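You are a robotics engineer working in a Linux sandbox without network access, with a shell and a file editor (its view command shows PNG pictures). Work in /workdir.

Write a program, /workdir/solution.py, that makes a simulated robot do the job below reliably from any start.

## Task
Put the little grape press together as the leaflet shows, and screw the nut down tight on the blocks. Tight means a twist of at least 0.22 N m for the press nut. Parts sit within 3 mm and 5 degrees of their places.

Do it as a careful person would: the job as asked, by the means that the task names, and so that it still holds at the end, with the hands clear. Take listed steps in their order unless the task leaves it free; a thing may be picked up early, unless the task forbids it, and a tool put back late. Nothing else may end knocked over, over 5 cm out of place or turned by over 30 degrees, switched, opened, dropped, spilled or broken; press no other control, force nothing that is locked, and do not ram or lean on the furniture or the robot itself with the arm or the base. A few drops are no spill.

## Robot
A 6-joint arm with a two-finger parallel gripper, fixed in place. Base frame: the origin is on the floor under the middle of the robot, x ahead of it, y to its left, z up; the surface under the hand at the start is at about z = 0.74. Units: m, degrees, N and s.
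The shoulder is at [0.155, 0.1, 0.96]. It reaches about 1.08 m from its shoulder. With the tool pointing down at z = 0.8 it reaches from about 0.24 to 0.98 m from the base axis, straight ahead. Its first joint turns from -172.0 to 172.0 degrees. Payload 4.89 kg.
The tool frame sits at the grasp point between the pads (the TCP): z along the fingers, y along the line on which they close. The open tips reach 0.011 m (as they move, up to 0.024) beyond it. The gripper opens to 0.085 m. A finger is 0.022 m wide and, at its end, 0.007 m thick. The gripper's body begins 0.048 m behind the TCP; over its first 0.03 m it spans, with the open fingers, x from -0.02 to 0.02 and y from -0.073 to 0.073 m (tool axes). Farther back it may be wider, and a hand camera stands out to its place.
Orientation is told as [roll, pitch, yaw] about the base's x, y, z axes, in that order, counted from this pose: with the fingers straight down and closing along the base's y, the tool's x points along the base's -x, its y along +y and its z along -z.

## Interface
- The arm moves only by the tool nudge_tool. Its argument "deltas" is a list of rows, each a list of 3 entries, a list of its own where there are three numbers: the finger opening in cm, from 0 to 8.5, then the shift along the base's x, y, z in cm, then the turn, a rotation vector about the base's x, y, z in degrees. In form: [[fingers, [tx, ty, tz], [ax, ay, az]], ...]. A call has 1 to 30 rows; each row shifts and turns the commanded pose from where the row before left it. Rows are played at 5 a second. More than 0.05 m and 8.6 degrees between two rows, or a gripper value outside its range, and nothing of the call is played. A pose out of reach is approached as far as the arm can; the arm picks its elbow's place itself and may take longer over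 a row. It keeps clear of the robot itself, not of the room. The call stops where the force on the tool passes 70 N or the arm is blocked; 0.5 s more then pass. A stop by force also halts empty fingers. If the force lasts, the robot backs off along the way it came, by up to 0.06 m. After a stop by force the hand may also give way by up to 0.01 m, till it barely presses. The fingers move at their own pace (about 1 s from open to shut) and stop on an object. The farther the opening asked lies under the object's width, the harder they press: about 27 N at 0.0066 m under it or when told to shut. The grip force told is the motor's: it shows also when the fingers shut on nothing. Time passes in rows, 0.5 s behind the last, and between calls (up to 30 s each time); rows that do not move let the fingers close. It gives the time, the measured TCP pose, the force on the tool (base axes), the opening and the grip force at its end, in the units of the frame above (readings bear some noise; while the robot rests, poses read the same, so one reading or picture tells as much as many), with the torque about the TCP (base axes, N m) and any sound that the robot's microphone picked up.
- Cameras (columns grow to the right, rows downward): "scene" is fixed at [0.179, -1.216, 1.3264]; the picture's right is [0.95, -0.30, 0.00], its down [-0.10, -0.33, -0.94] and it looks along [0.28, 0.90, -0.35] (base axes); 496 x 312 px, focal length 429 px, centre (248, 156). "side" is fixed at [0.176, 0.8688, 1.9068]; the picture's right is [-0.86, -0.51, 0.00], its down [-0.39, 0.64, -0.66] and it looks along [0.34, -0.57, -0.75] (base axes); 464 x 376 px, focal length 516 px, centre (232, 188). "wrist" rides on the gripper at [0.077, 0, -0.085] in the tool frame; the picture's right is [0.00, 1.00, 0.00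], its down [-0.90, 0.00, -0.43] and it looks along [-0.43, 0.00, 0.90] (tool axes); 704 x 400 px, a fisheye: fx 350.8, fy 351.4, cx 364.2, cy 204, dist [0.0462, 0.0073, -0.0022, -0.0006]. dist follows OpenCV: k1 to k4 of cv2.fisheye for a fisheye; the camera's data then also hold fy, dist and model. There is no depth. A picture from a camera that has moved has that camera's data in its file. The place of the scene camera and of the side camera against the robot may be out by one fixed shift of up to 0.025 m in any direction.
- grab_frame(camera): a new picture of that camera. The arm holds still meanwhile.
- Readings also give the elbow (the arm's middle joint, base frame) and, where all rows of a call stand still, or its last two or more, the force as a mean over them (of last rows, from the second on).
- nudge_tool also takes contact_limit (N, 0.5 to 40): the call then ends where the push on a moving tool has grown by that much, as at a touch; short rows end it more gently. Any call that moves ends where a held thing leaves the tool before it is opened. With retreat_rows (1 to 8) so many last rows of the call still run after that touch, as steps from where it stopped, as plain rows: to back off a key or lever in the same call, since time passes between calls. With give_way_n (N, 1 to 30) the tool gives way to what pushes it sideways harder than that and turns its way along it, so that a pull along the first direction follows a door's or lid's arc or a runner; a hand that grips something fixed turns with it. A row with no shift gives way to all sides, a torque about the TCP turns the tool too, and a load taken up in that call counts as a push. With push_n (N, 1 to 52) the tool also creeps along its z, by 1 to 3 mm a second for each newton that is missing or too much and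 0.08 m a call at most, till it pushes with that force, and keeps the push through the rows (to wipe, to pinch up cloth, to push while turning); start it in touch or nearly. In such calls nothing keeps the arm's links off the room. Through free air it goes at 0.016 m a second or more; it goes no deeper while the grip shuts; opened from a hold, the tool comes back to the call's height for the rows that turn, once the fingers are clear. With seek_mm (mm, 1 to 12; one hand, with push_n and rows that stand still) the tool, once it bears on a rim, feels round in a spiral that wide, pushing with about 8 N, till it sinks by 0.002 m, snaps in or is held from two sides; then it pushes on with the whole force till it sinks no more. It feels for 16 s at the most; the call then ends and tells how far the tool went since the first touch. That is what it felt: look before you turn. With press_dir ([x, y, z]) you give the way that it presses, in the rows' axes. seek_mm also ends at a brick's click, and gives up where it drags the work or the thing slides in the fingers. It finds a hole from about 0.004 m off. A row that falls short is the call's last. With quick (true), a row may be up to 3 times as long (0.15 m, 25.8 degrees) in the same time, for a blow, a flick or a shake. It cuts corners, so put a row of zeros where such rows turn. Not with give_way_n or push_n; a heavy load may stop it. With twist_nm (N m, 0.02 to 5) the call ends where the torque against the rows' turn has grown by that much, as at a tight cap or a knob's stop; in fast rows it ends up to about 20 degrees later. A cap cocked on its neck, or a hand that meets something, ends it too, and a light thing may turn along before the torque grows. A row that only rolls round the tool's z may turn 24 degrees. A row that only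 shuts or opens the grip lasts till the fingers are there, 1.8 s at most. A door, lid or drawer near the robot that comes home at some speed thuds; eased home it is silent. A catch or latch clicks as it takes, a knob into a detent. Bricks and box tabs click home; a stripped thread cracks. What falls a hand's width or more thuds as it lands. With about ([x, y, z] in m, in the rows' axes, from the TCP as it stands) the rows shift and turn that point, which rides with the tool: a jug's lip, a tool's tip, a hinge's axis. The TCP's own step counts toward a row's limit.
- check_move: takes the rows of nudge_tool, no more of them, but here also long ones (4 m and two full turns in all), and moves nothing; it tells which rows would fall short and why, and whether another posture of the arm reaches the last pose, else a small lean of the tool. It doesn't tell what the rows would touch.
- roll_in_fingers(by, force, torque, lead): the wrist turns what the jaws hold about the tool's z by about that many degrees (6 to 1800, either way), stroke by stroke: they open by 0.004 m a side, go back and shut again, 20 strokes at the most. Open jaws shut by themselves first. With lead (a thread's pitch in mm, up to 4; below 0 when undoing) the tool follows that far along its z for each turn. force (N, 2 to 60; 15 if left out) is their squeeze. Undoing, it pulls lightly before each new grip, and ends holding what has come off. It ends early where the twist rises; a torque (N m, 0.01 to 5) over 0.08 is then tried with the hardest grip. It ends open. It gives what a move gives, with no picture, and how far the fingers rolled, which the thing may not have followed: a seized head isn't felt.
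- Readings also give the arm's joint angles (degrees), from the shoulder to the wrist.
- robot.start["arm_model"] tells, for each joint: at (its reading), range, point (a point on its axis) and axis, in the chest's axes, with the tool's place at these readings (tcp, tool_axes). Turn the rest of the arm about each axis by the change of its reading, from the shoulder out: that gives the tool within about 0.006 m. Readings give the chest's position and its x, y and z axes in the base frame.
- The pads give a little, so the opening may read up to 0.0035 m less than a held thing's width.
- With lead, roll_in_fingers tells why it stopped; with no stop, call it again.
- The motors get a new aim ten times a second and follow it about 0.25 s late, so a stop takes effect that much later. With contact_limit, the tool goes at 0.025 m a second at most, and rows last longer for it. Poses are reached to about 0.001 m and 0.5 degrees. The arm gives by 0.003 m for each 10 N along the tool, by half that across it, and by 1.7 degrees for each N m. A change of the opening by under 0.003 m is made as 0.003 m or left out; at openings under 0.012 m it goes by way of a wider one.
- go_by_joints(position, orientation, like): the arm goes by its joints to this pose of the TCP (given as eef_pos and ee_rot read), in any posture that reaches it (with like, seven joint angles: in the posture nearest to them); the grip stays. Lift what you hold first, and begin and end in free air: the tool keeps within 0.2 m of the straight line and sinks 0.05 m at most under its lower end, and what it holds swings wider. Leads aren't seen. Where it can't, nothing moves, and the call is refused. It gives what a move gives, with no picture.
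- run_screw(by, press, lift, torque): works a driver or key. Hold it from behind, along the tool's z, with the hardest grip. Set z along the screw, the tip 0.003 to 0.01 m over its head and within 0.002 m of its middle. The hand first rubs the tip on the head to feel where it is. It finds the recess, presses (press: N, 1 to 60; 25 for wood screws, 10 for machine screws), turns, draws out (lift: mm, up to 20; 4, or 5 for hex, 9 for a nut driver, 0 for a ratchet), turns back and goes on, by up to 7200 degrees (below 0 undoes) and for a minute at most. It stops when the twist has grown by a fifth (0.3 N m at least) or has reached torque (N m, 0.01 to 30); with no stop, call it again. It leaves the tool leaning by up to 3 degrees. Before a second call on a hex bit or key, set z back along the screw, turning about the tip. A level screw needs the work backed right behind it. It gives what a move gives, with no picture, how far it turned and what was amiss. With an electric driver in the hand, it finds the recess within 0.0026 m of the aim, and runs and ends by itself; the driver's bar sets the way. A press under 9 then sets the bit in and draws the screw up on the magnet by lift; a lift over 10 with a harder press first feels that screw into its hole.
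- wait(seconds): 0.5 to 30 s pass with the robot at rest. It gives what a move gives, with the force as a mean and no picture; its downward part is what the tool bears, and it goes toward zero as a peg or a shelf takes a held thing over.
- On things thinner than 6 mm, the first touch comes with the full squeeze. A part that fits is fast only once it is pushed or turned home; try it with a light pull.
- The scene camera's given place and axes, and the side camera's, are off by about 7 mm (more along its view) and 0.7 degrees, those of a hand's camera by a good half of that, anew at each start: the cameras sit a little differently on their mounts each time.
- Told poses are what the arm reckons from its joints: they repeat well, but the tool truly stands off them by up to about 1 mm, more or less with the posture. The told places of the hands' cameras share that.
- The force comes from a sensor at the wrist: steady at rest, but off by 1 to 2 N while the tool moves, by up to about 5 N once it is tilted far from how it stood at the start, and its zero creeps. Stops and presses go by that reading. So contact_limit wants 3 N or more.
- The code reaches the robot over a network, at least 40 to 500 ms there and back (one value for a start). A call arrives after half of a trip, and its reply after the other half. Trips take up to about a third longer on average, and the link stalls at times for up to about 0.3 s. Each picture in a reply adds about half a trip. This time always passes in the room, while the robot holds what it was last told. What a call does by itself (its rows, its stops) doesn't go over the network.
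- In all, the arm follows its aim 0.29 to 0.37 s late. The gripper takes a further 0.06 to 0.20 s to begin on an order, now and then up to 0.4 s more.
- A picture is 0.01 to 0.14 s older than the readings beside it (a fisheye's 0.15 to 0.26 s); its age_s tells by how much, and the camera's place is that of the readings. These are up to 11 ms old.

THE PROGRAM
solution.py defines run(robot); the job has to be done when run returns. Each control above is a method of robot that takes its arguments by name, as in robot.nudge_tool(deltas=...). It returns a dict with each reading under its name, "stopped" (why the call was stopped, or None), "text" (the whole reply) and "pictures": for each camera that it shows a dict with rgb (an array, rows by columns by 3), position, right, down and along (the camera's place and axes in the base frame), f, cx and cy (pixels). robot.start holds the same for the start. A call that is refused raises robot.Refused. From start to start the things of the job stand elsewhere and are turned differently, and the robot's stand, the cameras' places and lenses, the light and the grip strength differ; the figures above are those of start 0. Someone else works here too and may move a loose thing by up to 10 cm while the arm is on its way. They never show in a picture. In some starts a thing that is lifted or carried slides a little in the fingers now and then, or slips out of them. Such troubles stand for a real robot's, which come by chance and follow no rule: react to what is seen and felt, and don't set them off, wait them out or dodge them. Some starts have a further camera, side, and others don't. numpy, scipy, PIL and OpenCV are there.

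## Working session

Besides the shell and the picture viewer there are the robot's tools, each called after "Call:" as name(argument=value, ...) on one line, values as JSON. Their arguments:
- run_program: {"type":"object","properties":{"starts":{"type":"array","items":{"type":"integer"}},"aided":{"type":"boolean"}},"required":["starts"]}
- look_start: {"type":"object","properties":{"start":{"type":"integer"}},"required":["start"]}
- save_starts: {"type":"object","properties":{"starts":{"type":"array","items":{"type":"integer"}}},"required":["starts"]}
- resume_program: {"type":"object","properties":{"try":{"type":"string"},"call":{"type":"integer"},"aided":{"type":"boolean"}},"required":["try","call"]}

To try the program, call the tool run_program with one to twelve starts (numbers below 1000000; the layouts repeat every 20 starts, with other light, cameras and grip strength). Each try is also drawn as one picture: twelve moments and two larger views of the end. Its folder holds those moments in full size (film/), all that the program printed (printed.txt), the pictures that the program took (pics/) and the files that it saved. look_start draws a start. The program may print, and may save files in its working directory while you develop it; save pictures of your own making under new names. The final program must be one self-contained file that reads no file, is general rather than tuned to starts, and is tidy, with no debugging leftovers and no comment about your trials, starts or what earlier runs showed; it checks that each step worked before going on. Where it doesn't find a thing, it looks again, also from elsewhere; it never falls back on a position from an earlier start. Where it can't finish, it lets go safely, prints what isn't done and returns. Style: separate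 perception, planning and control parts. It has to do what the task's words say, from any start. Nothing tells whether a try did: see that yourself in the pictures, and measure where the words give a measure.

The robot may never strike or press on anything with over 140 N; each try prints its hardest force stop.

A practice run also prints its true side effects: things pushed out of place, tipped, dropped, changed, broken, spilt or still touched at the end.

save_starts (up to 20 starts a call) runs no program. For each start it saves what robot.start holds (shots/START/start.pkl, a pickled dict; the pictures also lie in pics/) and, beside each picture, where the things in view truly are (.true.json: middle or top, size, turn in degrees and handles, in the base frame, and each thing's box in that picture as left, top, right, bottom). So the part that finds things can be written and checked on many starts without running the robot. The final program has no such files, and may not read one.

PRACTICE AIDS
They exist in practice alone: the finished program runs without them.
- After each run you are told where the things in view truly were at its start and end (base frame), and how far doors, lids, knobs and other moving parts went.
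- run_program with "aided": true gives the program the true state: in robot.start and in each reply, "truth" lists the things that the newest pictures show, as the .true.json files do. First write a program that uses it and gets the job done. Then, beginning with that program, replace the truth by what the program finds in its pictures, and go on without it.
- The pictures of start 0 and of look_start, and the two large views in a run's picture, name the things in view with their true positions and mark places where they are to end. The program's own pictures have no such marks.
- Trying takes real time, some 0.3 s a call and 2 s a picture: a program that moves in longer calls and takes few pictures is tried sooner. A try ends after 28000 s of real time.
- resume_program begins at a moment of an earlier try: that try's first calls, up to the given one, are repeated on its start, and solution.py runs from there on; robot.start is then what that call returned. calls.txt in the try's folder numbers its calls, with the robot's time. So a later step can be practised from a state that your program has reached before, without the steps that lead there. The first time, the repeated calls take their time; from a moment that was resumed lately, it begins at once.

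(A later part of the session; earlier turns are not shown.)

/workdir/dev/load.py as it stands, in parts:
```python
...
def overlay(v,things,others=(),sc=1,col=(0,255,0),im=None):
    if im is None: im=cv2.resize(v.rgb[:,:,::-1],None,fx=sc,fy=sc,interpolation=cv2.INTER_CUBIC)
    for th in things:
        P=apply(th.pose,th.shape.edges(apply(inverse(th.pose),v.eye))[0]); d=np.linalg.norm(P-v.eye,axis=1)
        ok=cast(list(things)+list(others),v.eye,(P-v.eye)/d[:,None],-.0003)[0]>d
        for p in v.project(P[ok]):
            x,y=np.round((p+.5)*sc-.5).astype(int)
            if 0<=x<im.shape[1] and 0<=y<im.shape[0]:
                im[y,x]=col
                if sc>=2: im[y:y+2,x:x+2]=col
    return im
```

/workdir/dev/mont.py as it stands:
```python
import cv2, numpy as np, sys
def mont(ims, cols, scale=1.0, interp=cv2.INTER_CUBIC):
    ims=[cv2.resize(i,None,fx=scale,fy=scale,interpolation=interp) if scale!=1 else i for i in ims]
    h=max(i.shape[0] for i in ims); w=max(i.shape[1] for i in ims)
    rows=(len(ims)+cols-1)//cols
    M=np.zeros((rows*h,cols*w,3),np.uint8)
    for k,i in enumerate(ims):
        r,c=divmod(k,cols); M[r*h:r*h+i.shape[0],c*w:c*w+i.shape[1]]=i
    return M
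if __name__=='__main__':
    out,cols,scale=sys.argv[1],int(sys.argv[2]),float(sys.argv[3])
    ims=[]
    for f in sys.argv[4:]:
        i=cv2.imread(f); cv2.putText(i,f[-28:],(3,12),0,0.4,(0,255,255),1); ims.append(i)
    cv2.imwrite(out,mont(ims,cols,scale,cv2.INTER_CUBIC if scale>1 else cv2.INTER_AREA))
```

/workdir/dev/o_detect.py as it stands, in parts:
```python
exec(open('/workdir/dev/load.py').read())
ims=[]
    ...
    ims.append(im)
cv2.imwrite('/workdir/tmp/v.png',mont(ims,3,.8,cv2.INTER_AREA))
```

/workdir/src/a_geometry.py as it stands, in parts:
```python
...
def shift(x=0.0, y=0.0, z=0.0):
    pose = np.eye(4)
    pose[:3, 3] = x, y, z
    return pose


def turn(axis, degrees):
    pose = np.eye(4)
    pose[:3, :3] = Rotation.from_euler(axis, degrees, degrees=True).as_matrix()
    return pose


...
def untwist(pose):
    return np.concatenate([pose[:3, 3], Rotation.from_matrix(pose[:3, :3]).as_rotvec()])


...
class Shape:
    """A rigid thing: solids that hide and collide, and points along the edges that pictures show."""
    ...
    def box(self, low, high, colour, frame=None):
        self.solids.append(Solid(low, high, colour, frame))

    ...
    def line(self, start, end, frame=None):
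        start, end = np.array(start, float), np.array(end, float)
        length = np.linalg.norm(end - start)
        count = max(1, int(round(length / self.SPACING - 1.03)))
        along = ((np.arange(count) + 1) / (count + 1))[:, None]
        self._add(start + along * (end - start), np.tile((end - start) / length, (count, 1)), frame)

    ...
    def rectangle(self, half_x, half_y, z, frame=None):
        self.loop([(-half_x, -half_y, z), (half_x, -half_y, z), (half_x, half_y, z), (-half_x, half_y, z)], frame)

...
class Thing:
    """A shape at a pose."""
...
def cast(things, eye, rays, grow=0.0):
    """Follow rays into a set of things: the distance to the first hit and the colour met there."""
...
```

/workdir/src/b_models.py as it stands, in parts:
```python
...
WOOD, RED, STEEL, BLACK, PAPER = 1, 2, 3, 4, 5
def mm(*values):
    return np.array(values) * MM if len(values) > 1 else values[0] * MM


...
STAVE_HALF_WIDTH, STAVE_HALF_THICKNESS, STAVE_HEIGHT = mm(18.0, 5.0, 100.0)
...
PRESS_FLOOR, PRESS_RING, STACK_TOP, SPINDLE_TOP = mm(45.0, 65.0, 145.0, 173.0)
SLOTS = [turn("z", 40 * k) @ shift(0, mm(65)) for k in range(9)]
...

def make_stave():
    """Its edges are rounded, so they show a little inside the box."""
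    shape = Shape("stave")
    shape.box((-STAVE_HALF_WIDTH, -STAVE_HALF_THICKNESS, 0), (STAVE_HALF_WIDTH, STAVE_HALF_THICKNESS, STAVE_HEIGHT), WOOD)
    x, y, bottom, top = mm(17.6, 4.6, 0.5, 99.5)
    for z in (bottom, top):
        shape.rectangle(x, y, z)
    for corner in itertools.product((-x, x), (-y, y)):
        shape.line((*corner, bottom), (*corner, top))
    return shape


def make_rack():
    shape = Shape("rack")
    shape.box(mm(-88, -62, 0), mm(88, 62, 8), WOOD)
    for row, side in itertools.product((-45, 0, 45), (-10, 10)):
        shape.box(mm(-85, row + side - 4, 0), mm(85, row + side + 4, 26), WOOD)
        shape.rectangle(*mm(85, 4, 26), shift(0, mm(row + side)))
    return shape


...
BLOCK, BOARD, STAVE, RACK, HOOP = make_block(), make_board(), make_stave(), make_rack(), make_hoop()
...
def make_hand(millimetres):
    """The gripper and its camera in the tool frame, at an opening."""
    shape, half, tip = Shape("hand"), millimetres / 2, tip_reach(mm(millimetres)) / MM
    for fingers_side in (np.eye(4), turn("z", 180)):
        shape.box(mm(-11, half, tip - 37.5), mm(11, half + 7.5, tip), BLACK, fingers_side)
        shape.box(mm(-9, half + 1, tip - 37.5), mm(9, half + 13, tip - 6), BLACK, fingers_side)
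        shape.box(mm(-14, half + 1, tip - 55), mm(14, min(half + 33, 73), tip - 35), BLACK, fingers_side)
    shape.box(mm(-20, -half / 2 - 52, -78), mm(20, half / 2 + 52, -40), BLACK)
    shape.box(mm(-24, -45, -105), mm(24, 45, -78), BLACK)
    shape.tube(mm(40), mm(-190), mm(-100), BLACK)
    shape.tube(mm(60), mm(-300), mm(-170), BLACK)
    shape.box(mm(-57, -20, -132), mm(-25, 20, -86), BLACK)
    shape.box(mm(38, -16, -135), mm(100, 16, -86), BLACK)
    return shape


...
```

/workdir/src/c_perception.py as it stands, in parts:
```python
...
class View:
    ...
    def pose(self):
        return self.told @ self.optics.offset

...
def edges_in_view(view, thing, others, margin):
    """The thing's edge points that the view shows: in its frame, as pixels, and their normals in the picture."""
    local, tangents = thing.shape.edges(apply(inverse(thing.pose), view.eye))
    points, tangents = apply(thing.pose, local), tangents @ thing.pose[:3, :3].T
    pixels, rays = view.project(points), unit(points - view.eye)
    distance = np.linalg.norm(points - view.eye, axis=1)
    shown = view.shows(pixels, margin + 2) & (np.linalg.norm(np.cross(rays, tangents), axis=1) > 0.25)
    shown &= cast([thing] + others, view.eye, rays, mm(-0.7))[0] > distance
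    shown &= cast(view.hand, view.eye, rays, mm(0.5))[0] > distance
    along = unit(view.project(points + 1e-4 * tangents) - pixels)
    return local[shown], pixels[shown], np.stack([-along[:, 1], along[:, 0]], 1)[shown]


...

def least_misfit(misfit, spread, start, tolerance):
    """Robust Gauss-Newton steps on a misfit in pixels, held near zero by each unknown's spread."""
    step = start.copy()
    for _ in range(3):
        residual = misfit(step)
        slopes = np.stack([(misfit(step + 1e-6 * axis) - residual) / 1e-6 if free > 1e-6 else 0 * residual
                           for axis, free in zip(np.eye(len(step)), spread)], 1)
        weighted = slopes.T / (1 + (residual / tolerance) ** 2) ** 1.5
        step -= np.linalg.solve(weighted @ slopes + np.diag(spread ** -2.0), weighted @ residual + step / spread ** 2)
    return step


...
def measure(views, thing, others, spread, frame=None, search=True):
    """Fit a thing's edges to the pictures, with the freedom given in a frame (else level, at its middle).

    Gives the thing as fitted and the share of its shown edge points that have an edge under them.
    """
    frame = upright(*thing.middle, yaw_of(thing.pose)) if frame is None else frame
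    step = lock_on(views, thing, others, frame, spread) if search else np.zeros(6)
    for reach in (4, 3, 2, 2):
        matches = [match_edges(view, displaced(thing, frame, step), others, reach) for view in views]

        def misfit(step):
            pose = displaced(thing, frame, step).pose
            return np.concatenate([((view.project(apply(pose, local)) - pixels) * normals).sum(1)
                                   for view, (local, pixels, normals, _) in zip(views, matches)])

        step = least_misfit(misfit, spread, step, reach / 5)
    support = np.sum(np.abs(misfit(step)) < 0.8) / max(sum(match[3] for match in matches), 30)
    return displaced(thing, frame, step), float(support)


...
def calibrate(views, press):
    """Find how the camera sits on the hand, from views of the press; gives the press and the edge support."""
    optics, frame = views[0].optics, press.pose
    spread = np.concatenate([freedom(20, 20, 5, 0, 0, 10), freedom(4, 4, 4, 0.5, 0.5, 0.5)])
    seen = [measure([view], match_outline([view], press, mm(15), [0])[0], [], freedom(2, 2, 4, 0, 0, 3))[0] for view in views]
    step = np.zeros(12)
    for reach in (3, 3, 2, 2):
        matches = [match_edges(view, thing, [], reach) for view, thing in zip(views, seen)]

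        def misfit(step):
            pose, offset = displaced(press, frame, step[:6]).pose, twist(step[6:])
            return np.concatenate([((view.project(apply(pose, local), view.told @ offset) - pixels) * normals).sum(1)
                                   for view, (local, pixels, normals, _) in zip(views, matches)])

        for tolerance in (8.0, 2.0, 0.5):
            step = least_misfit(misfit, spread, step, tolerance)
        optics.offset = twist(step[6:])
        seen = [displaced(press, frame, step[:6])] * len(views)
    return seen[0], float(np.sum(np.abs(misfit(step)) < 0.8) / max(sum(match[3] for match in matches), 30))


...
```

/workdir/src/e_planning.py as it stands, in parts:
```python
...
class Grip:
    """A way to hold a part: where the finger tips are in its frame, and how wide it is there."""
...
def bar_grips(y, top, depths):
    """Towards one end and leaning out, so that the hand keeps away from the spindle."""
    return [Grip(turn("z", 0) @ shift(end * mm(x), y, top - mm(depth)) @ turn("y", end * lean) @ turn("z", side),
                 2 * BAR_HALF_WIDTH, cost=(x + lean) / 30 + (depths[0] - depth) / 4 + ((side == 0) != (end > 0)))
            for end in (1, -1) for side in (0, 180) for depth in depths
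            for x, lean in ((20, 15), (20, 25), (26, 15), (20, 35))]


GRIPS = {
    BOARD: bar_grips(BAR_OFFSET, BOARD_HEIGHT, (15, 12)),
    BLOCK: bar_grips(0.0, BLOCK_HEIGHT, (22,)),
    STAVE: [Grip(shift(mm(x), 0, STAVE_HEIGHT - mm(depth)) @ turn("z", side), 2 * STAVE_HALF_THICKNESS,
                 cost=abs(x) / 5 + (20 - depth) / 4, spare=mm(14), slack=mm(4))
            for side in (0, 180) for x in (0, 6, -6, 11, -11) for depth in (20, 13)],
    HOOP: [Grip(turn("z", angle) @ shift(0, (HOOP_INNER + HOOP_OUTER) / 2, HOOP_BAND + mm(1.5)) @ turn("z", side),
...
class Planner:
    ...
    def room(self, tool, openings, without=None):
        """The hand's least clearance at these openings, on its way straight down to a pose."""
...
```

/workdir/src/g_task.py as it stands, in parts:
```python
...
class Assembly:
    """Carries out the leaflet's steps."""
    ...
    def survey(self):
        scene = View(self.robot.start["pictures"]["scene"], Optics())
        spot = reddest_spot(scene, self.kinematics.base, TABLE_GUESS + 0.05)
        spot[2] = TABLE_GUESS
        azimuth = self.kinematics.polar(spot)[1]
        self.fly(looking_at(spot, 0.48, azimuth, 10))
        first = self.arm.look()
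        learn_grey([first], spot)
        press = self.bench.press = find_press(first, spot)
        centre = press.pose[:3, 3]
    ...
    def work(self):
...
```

```bash
cd /workdir; cat > dev/replay.py <<'E'
"""replay(run_dir, upto): runs the current sources on a recorded try; returns the Assembly and what was measured"""
exec(open('/workdir/dev/load.py').read())
import traceback
def err(pose):
    v=untwist(pose); return '['+' '.join('%.1f'%x for x in v[:3]*1e3)+' | '+' '.join('%.1f'%x for x in np.degrees(v[3:]))+']'
class End(BaseException): pass
class Replay:
    Refused=RuntimeError
    def __init__(s,d,upto=10**9):
        s.start,s.calls=pickle.load(open(f'/workdir/runs/{d}/rec.pkl','rb')); s.n=0; s.upto=upto
    def __getattr__(s,name):
        def call(**kw):
            if s.n>=min(s.upto,len(s.calls)) or s.calls[s.n][0]!=name: raise End()
            rep=dict(s.calls[s.n][2]); s.n+=1
            rep['pictures']={k:dict(p,rgb=cv2.imdecode(p['rgb'],1)) for k,p in rep['pictures'].items()}
            return rep
        return call
VERB=[False]; R=[None]; MEAS=[]
def note(*a):
    f=lambda x: '%.4g'%x if isinstance(x,(float,np.floating)) else str(np.round(x,4).tolist()) if isinstance(x,np.ndarray) else str(x)
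    if VERB[0] is not False and R[0].n>=VERB[0]: print(R[0].n,*map(f,a))
_measure=measure
def measure(views,thing,others,*a,**k):
    r=_measure(views,thing,others,*a,**k); MEAS.append((R[0].n if R[0] else 0,views,Thing(thing.shape,thing.pose),[Thing(o.shape,o.pose) for o in others],Thing(r[0].shape,r[0].pose),r[1],a,k)); return r
def replay(d,upto=10**9,verbose=False):
    R[0]=Replay(d,upto); VERB[0]=verbose; A=Assembly(R[0])
    try: A.work()
    except End: pass
    except Exception: print(traceback.format_exc()[-600:])
    return A
def picture(d,n,cam='wrist'):
    return cv2.imdecode(pickle.load(open(f'/workdir/runs/{d}/rec.pkl','rb'))[1][n-1][2]['pictures'][cam]['rgb'],1)[:,:,::-1]
def show(ns,sc=2,box=None,cols=2,out='/workdir/tmp/v.png'):
    ims=[]
    for n in ns:
        im=None
        for m in MEAS:
            if m[0]==n: im=overlay(m[1][0],[m[4]],m[3]+m[1][0].hand,sc,(0,255,0) if im is None else (255,255,0),im)
        if box: im=im[box[1]*sc:box[3]*sc,box[0]*sc:box[2]*sc]
        im=im.copy(); cv2.putText(im,str(n),(5,20),0,.7,(255,0,0),2); ims.append(im)
    cv2.imwrite(out,mont(ims,cols))
E
python3 - <<'E' 2>&1 | tail -30
exec(open('/workdir/dev/replay.py').read())
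A=replay('010_start3')
show([44,102,122,128,130,132],3,(240,60,500,330),3)
for k,slot in enumerate(SLOTS):
    goal=A.bench.press.pose@slot@shift(0,0,PRESS_FLOOR)
    print(k,[round(A.planner.room(goal@g.tool,(g.width,g.release))*1e3,1) for g in GRIPS[STAVE][:10]])
E
```

```text
Traceback (most recent call last):
  File "<string>", line 27, in replay
  File "/workdir/src/g_task.py", line 149, in work
    self.fit(STAVE, [slot @ shift(0, 0, PRESS_FLOOR) for slot in SLOTS], mm(20))
    ~~~~~~~~^^^^^^^^^^^^^^^^^^^^^^^^^^^^^^^^^^^^^^^^^^^^^^^^^^^^^^^^^^^^^^^^^^^^
  File "/workdir/src/g_task.py", line 137, in fit
    cost, grip, goal = plan
    ^^^^^^^^^^^^^^^^
TypeError: cannot unpack non-iterable NoneType object

0 [np.float64(-0.0), np.float64(-0.0), np.float64(-0.0), np.float64(-0.0), np.float64(-0.0), np.float64(-0.0), np.float64(-0.0), np.float64(-0.0), np.float64(-0.0), np.float64(-0.0)]
1 [np.float64(-5.9), np.float64(-4.0), np.float64(-2.9), np.float64(-2.9), np.float64(-5.7), np.float64(-4.0), np.float64(-1.2), np.float64(-1.2), np.float64(-5.6), np.float64(-4.0)]
2 [np.float64(2.3), np.float64(2.3), np.float64(-1.3), np.float64(-1.3), np.float64(7.9), np.float64(7.9), np.float64(-0.2), np.float64(-0.2), np.float64(8.6), np.float64(8.6)]
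3 [np.float64(-5.7), np.float64(-4.0), np.float64(-3.8), np.float64(-3.8), np.float64(-5.9), np.float64(-4.0), np.float64(-1.3), np.float64(-1.3), np.float64(-5.9), np.float64(-4.0)]
4 [np.float64(2.2), np.float64(2.2), np.float64(0.2), np.float64(0.2), np.float64(4.3), np.float64(4.3), np.float64(-1.6), np.float64(-1.6), np.float64(6.0), np.float64(6.0)]
5 [np.float64(2.2), np.float64(2.2), np.float64(4.3), np.float64(4.3), np.float64(0.2), np.float64(0.2), np.float64(6.0), np.float64(6.0), np.float64(-1.6), np.float64(-1.6)]
6 [np.float64(-5.7), np.float64(-4.0), np.float64(-5.9), np.float64(-4.0), np.float64(-3.8), np.float64(-3.8), np.float64(-5.9), np.float64(-4.0), np.float64(-1.3), np.float64(-1.3)]
7 [np.float64(2.3), np.float64(2.3), np.float64(7.9), np.float64(7.9), np.float64(-1.3), np.float64(-1.3), np.float64(8.6), np.float64(8.6), np.float64(-0.2), np.float64(-0.2)]
8 [np.float64(-5.9), np.float64(-4.0), np.float64(-5.7), np.float64(-4.0), np.float64(-2.9), np.float64(-2.9), np.float64(-5.6), np.float64(-4.0), np.float64(-1.2), np.float64(-1.2)]
```

View /workdir/tmp/v.png

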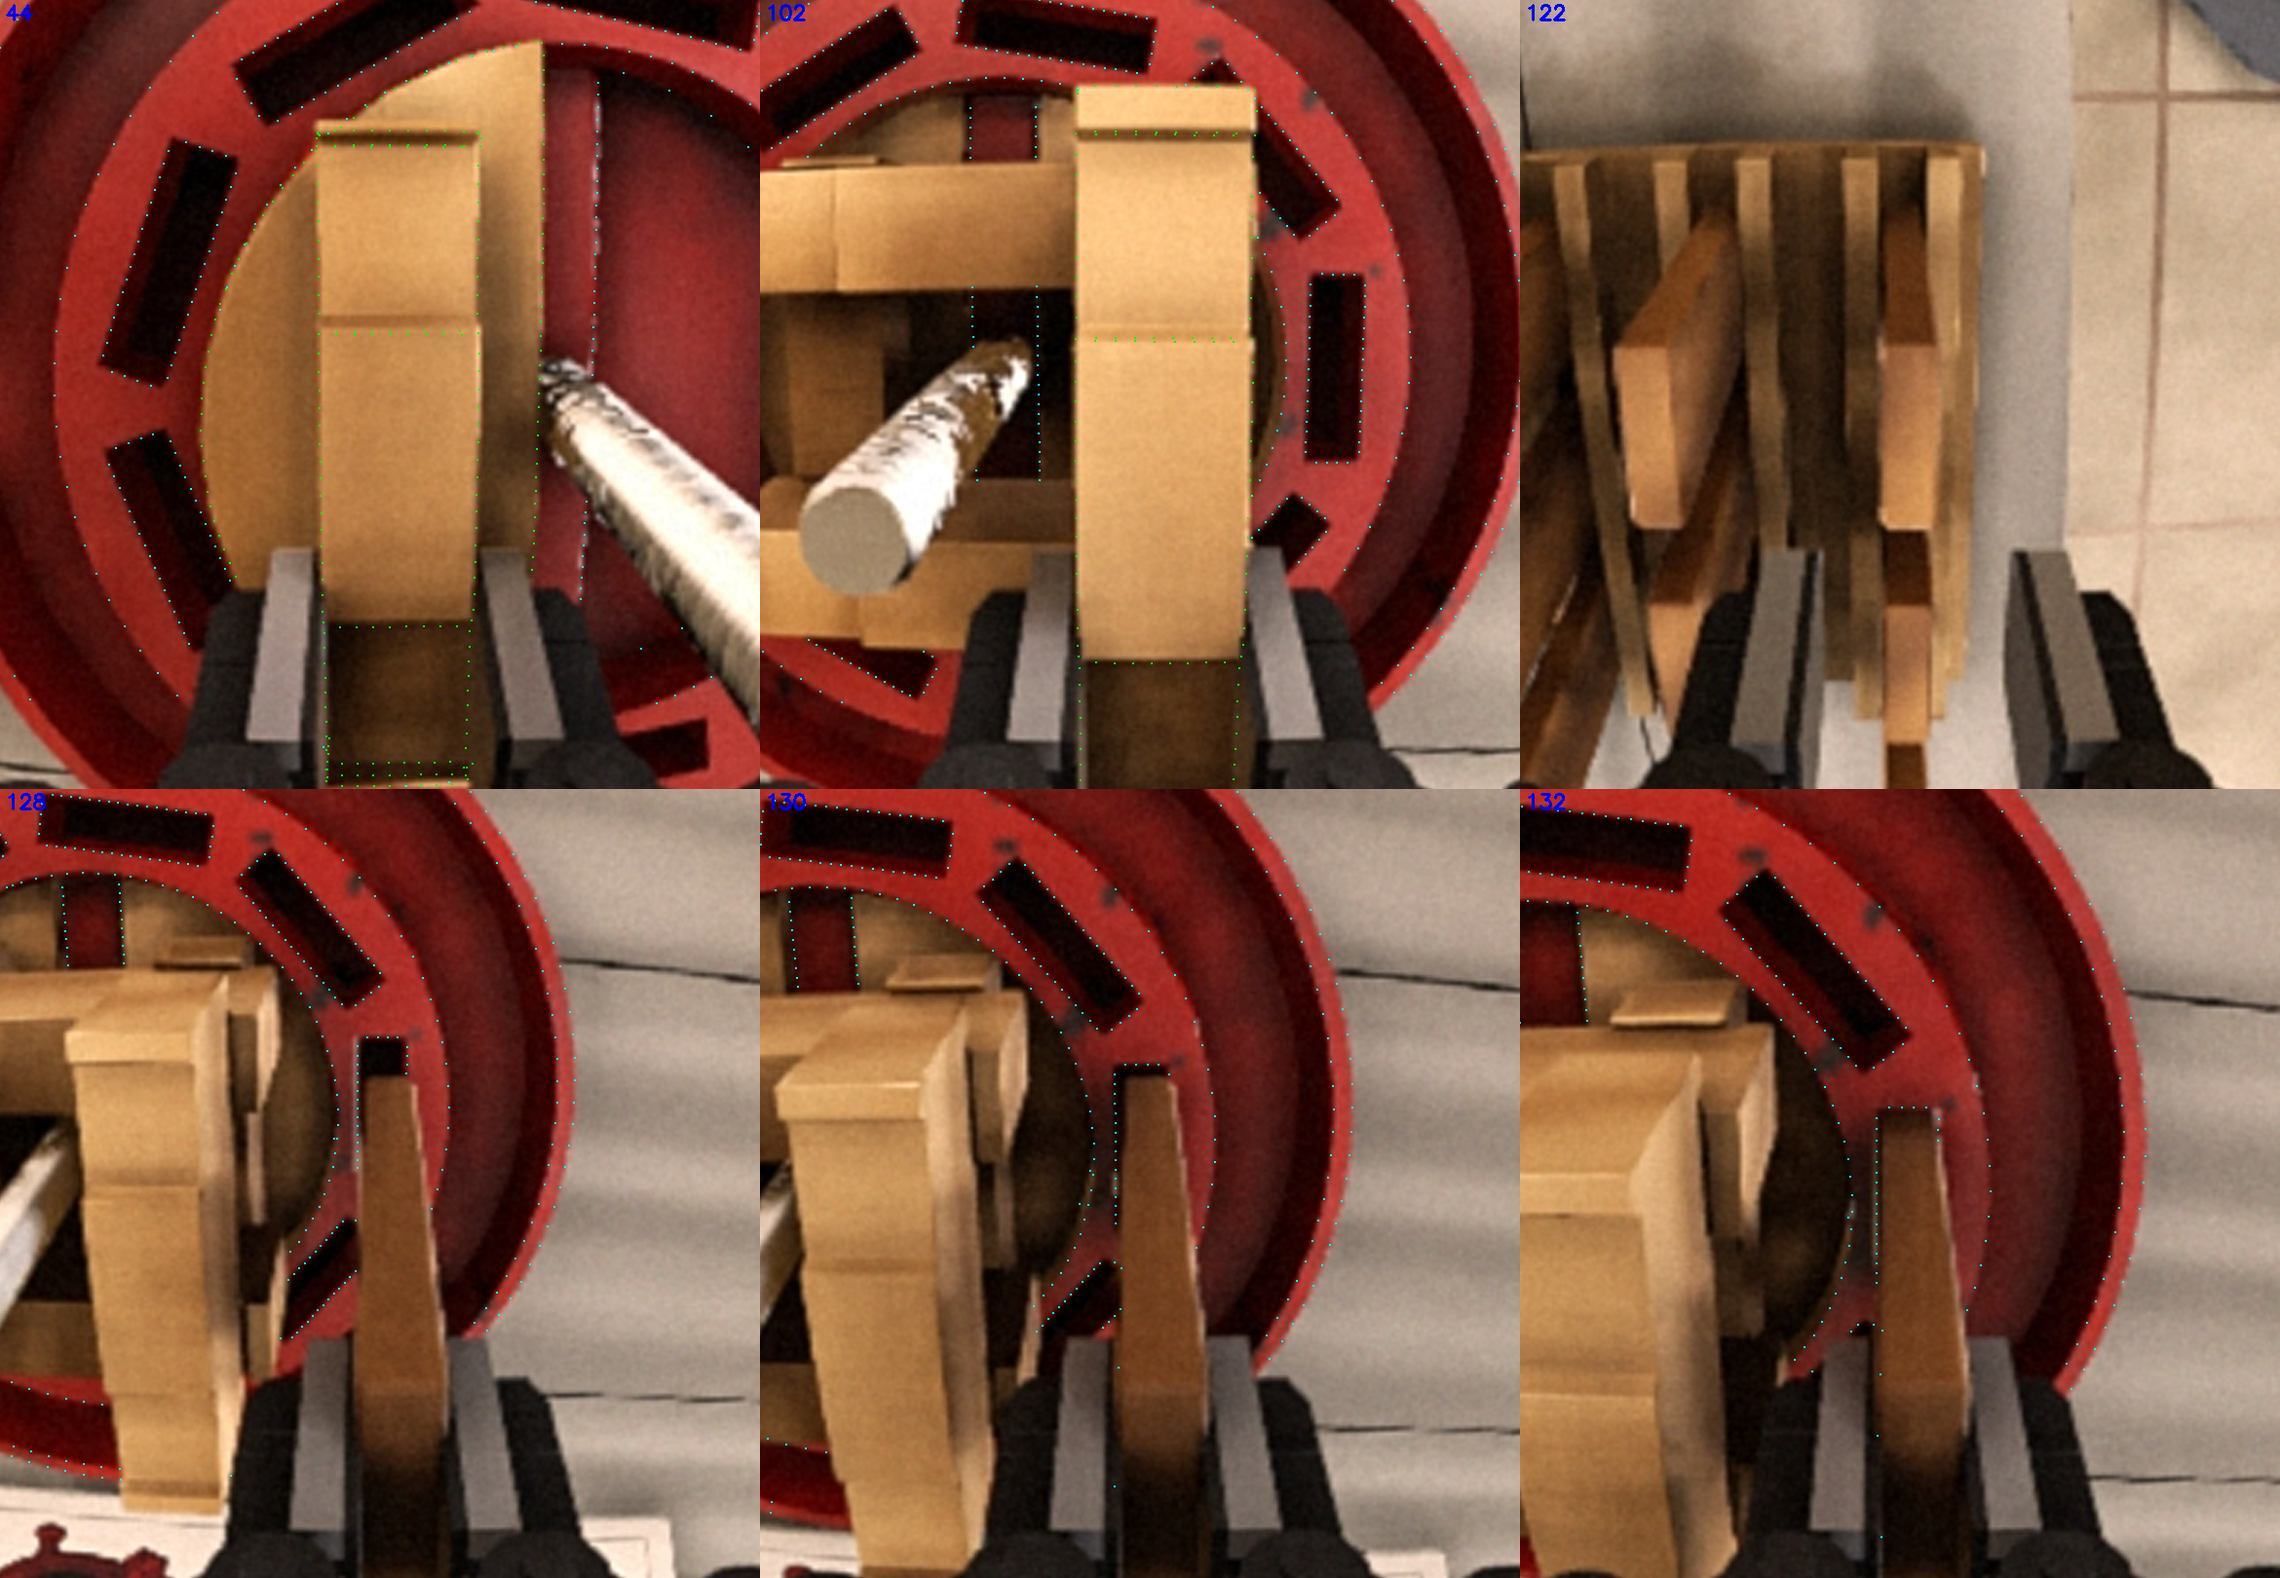

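```bash
cd /workdir; sed -i 's/-.0003)\[0\]>d/-.0007)[0]>d/' dev/load.py; python3 - <<'E' 2>&1 | tail -30
exec(open('/workdir/dev/replay.py').read())
A=replay('010_start3',131)
ims=[]
for n in (128,130):
    m=[m for m in MEAS if m[0]==n][0]; v=m[1][0]
    for th in ([],[m[4]]): ims.append(overlay(v,th,v.hand,6)[140*6:280*6,340*6:410*6])
cv2.imwrite('tmp/v.png',mont(ims,4,.8))
E
```

```text
(no output)
```

View /workdir/tmp/v.png

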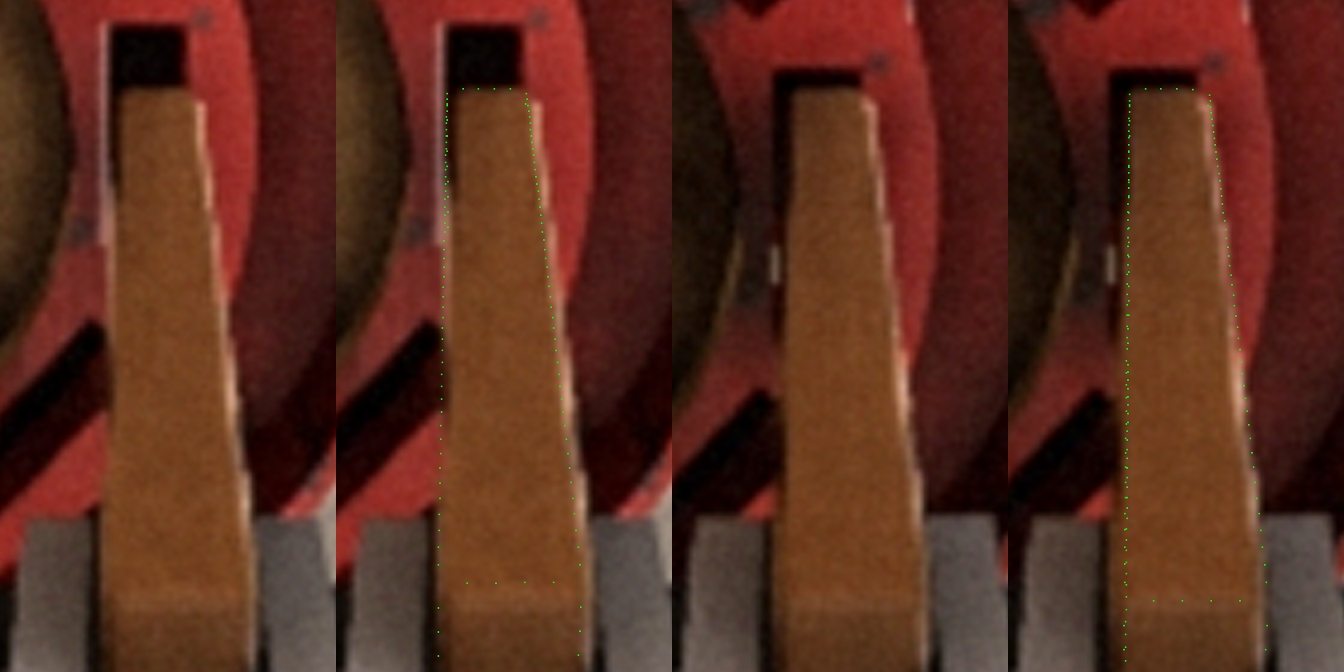

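```bash
cd /workdir; python3 - <<'E'
s=open('src/b_models.py').read()
a=s.index('def make_stave'); b=s.index('def make_rack')
s=s[:a]+'''def make_stave():
    """Its foot is tapered to lead it into a slot."""
    shape = Shape("stave")
    x, y, taper = STAVE_HALF_WIDTH, STAVE_HALF_THICKNESS, mm(6)
    shape.box((-x, -y, taper), (x, y, STAVE_HEIGHT), WOOD)
    shape.box((mm(1) - x, mm(1) - y, 0), (x - mm(1), y - mm(1), taper), WOOD)
    shape.rectangle(x - mm(0.2), y - mm(0.2), STAVE_HEIGHT - mm(0.2))
    shape.rectangle(x - mm(1), y - mm(1), 0.0)
    for corner in itertools.product((mm(0.2) - x, x - mm(0.2)), (mm(0.2) - y, y - mm(0.2))):
        shape.line((*corner, taper), (*corner, STAVE_HEIGHT))
    return shape


'''+s[b:]
s=s.replace("""        shape.box(mm(-9, half + 1, tip - 37.5), mm(9, half + 13, tip - 6), BLACK, fingers_side)
""","""        shape.box(mm(-8, half + 1, tip - 16), mm(8, half + 11, tip - 5), BLACK, fingers_side)
        shape.box(mm(-8.5, half + 1, tip - 37.5), mm(8.5, half + 13, tip - 16), BLACK, fingers_side)
""")
open('src/b_models.py','w').write(s)
s=open('src/c_perception.py').read()
s=s.replace("""        weighted = slopes.T / (1 + (residual / tolerance) ** 2) ** 1.5
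""","""        weighted = slopes.T / (1 + (residual / tolerance) ** 2) ** 1.5 * min(1.0, worth / max(len(residual), 1))
""").replace("def least_misfit(misfit, spread, start, tolerance):\n    \"\"\"Robust Gauss-Newton steps on a misfit in pixels, held near zero by each unknown's spread.\"\"\"",
"def least_misfit(misfit, spread, start, tolerance, worth):\n    \"\"\"Robust Gauss-Newton steps on a misfit in pixels, held near zero by each unknown's spread.\n\n    Neighbouring points share their errors, so all of them count for no more than `worth` points.\n    \"\"\"")
s=s.replace("least_misfit(misfit, spread, step, reach / 5)","least_misfit(misfit, spread, step, reach / 5, 150 * len(views))")
s=s.replace("least_misfit(misfit, spread, step, tolerance)\n","least_misfit(misfit, spread, step, tolerance, 500 * len(views))\n")
s=s.replace("""    shown &= cast([thing] + others, view.eye, rays, mm(-0.7))[0] > distance
""","""    shown &= cast([thing], view.eye, rays, mm(-0.5))[0] > distance
    shown &= cast(others, view.eye, rays, mm(-0.2))[0] > distance - mm(1)
""")
open('src/c_perception.py','w').write(s)
s=open('src/e_planning.py').read()
s=s.replace("""    STAVE: [Grip(shift(mm(x), 0, STAVE_HEIGHT - mm(depth)) @ turn("z", side), 2 * STAVE_HALF_THICKNESS,
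                 cost=abs(x) / 5 + (20 - depth) / 4, spare=mm(14), slack=mm(4))
            for side in (0, 180) for x in (0, 6, -6, 11, -11) for depth in (20, 13)],""",
"""    STAVE: [Grip(shift(end * mm(x), 0, STAVE_HEIGHT - mm(depth)) @ turn("y", end * lean) @ turn("z", side),
                 2 * STAVE_HALF_THICKNESS, cost=x / 5 + (20 - depth) / 4 + lean / 20, spare=mm(14), slack=mm(4))
            for side in (0, 180) for end in (1, -1)
            for x, depth, lean in ((1, 20, 0), (6, 20, 0), (11, 20, 0), (14, 20, 0), (11, 14, 0), (14, 14, 0), (13,10,0),(11, 12, 15),(9,10,20))],""")
s=s.replace('Grip(turn("z", 0) @ shift','Grip(shift')
open('src/e_planning.py','w').write(s)
E
python3 - <<'E' 2>&1 | tail -30
exec(open('/workdir/dev/replay.py').read())
A=replay('010_start3',119)
for k,slot in enumerate(SLOTS[:5]):
    goal=A.bench.press.pose@slot@shift(0,0,PRESS_FLOOR)
    print(k,[round(float(A.planner.room(goal@g.tool,(g.width,g.release)))*1e3,1) for g in GRIPS[STAVE][:18]])
E
```

```text
0 [8.0, 8.0, 8.0, 8.0, 8.3, 8.3, 10.0, 8.5, 8.9, 8.0, 8.0, 8.0, 8.0, 8.3, 8.3, 10.0, 8.5, 8.9]
1 [-4.0, -1.0, -0.9, 1.0, 0.9, 2.9, 2.2, 1.9, 0.8, -4.6, -4.9, -4.8, -4.9, -4.8, -4.9, -2.0, -3.5, -2.4]
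2 [1.8, -1.2, -0.1, -0.6, -0.0, -0.5, -0.4, -0.6, -0.3, 3.8, 7.9, 8.9, 7.0, 9.2, 7.3, 9.5, 6.7, 7.3]
3 [-4.1, -2.1, -1.0, 0.5, -0.8, 1.0, 0.2, -0.0, -0.7, -4.7, -4.9, -4.7, -4.9, -4.7, -4.9, -2.2, -3.5, -2.3]
4 [2.0, 0.3, -1.0, -0.5, 0.7, -0.4, -0.0, -0.2, 0.3, 2.7, 4.4, 6.1, 7.2, 6.5, 7.4, 8.9, 8.7, 8.3]
```

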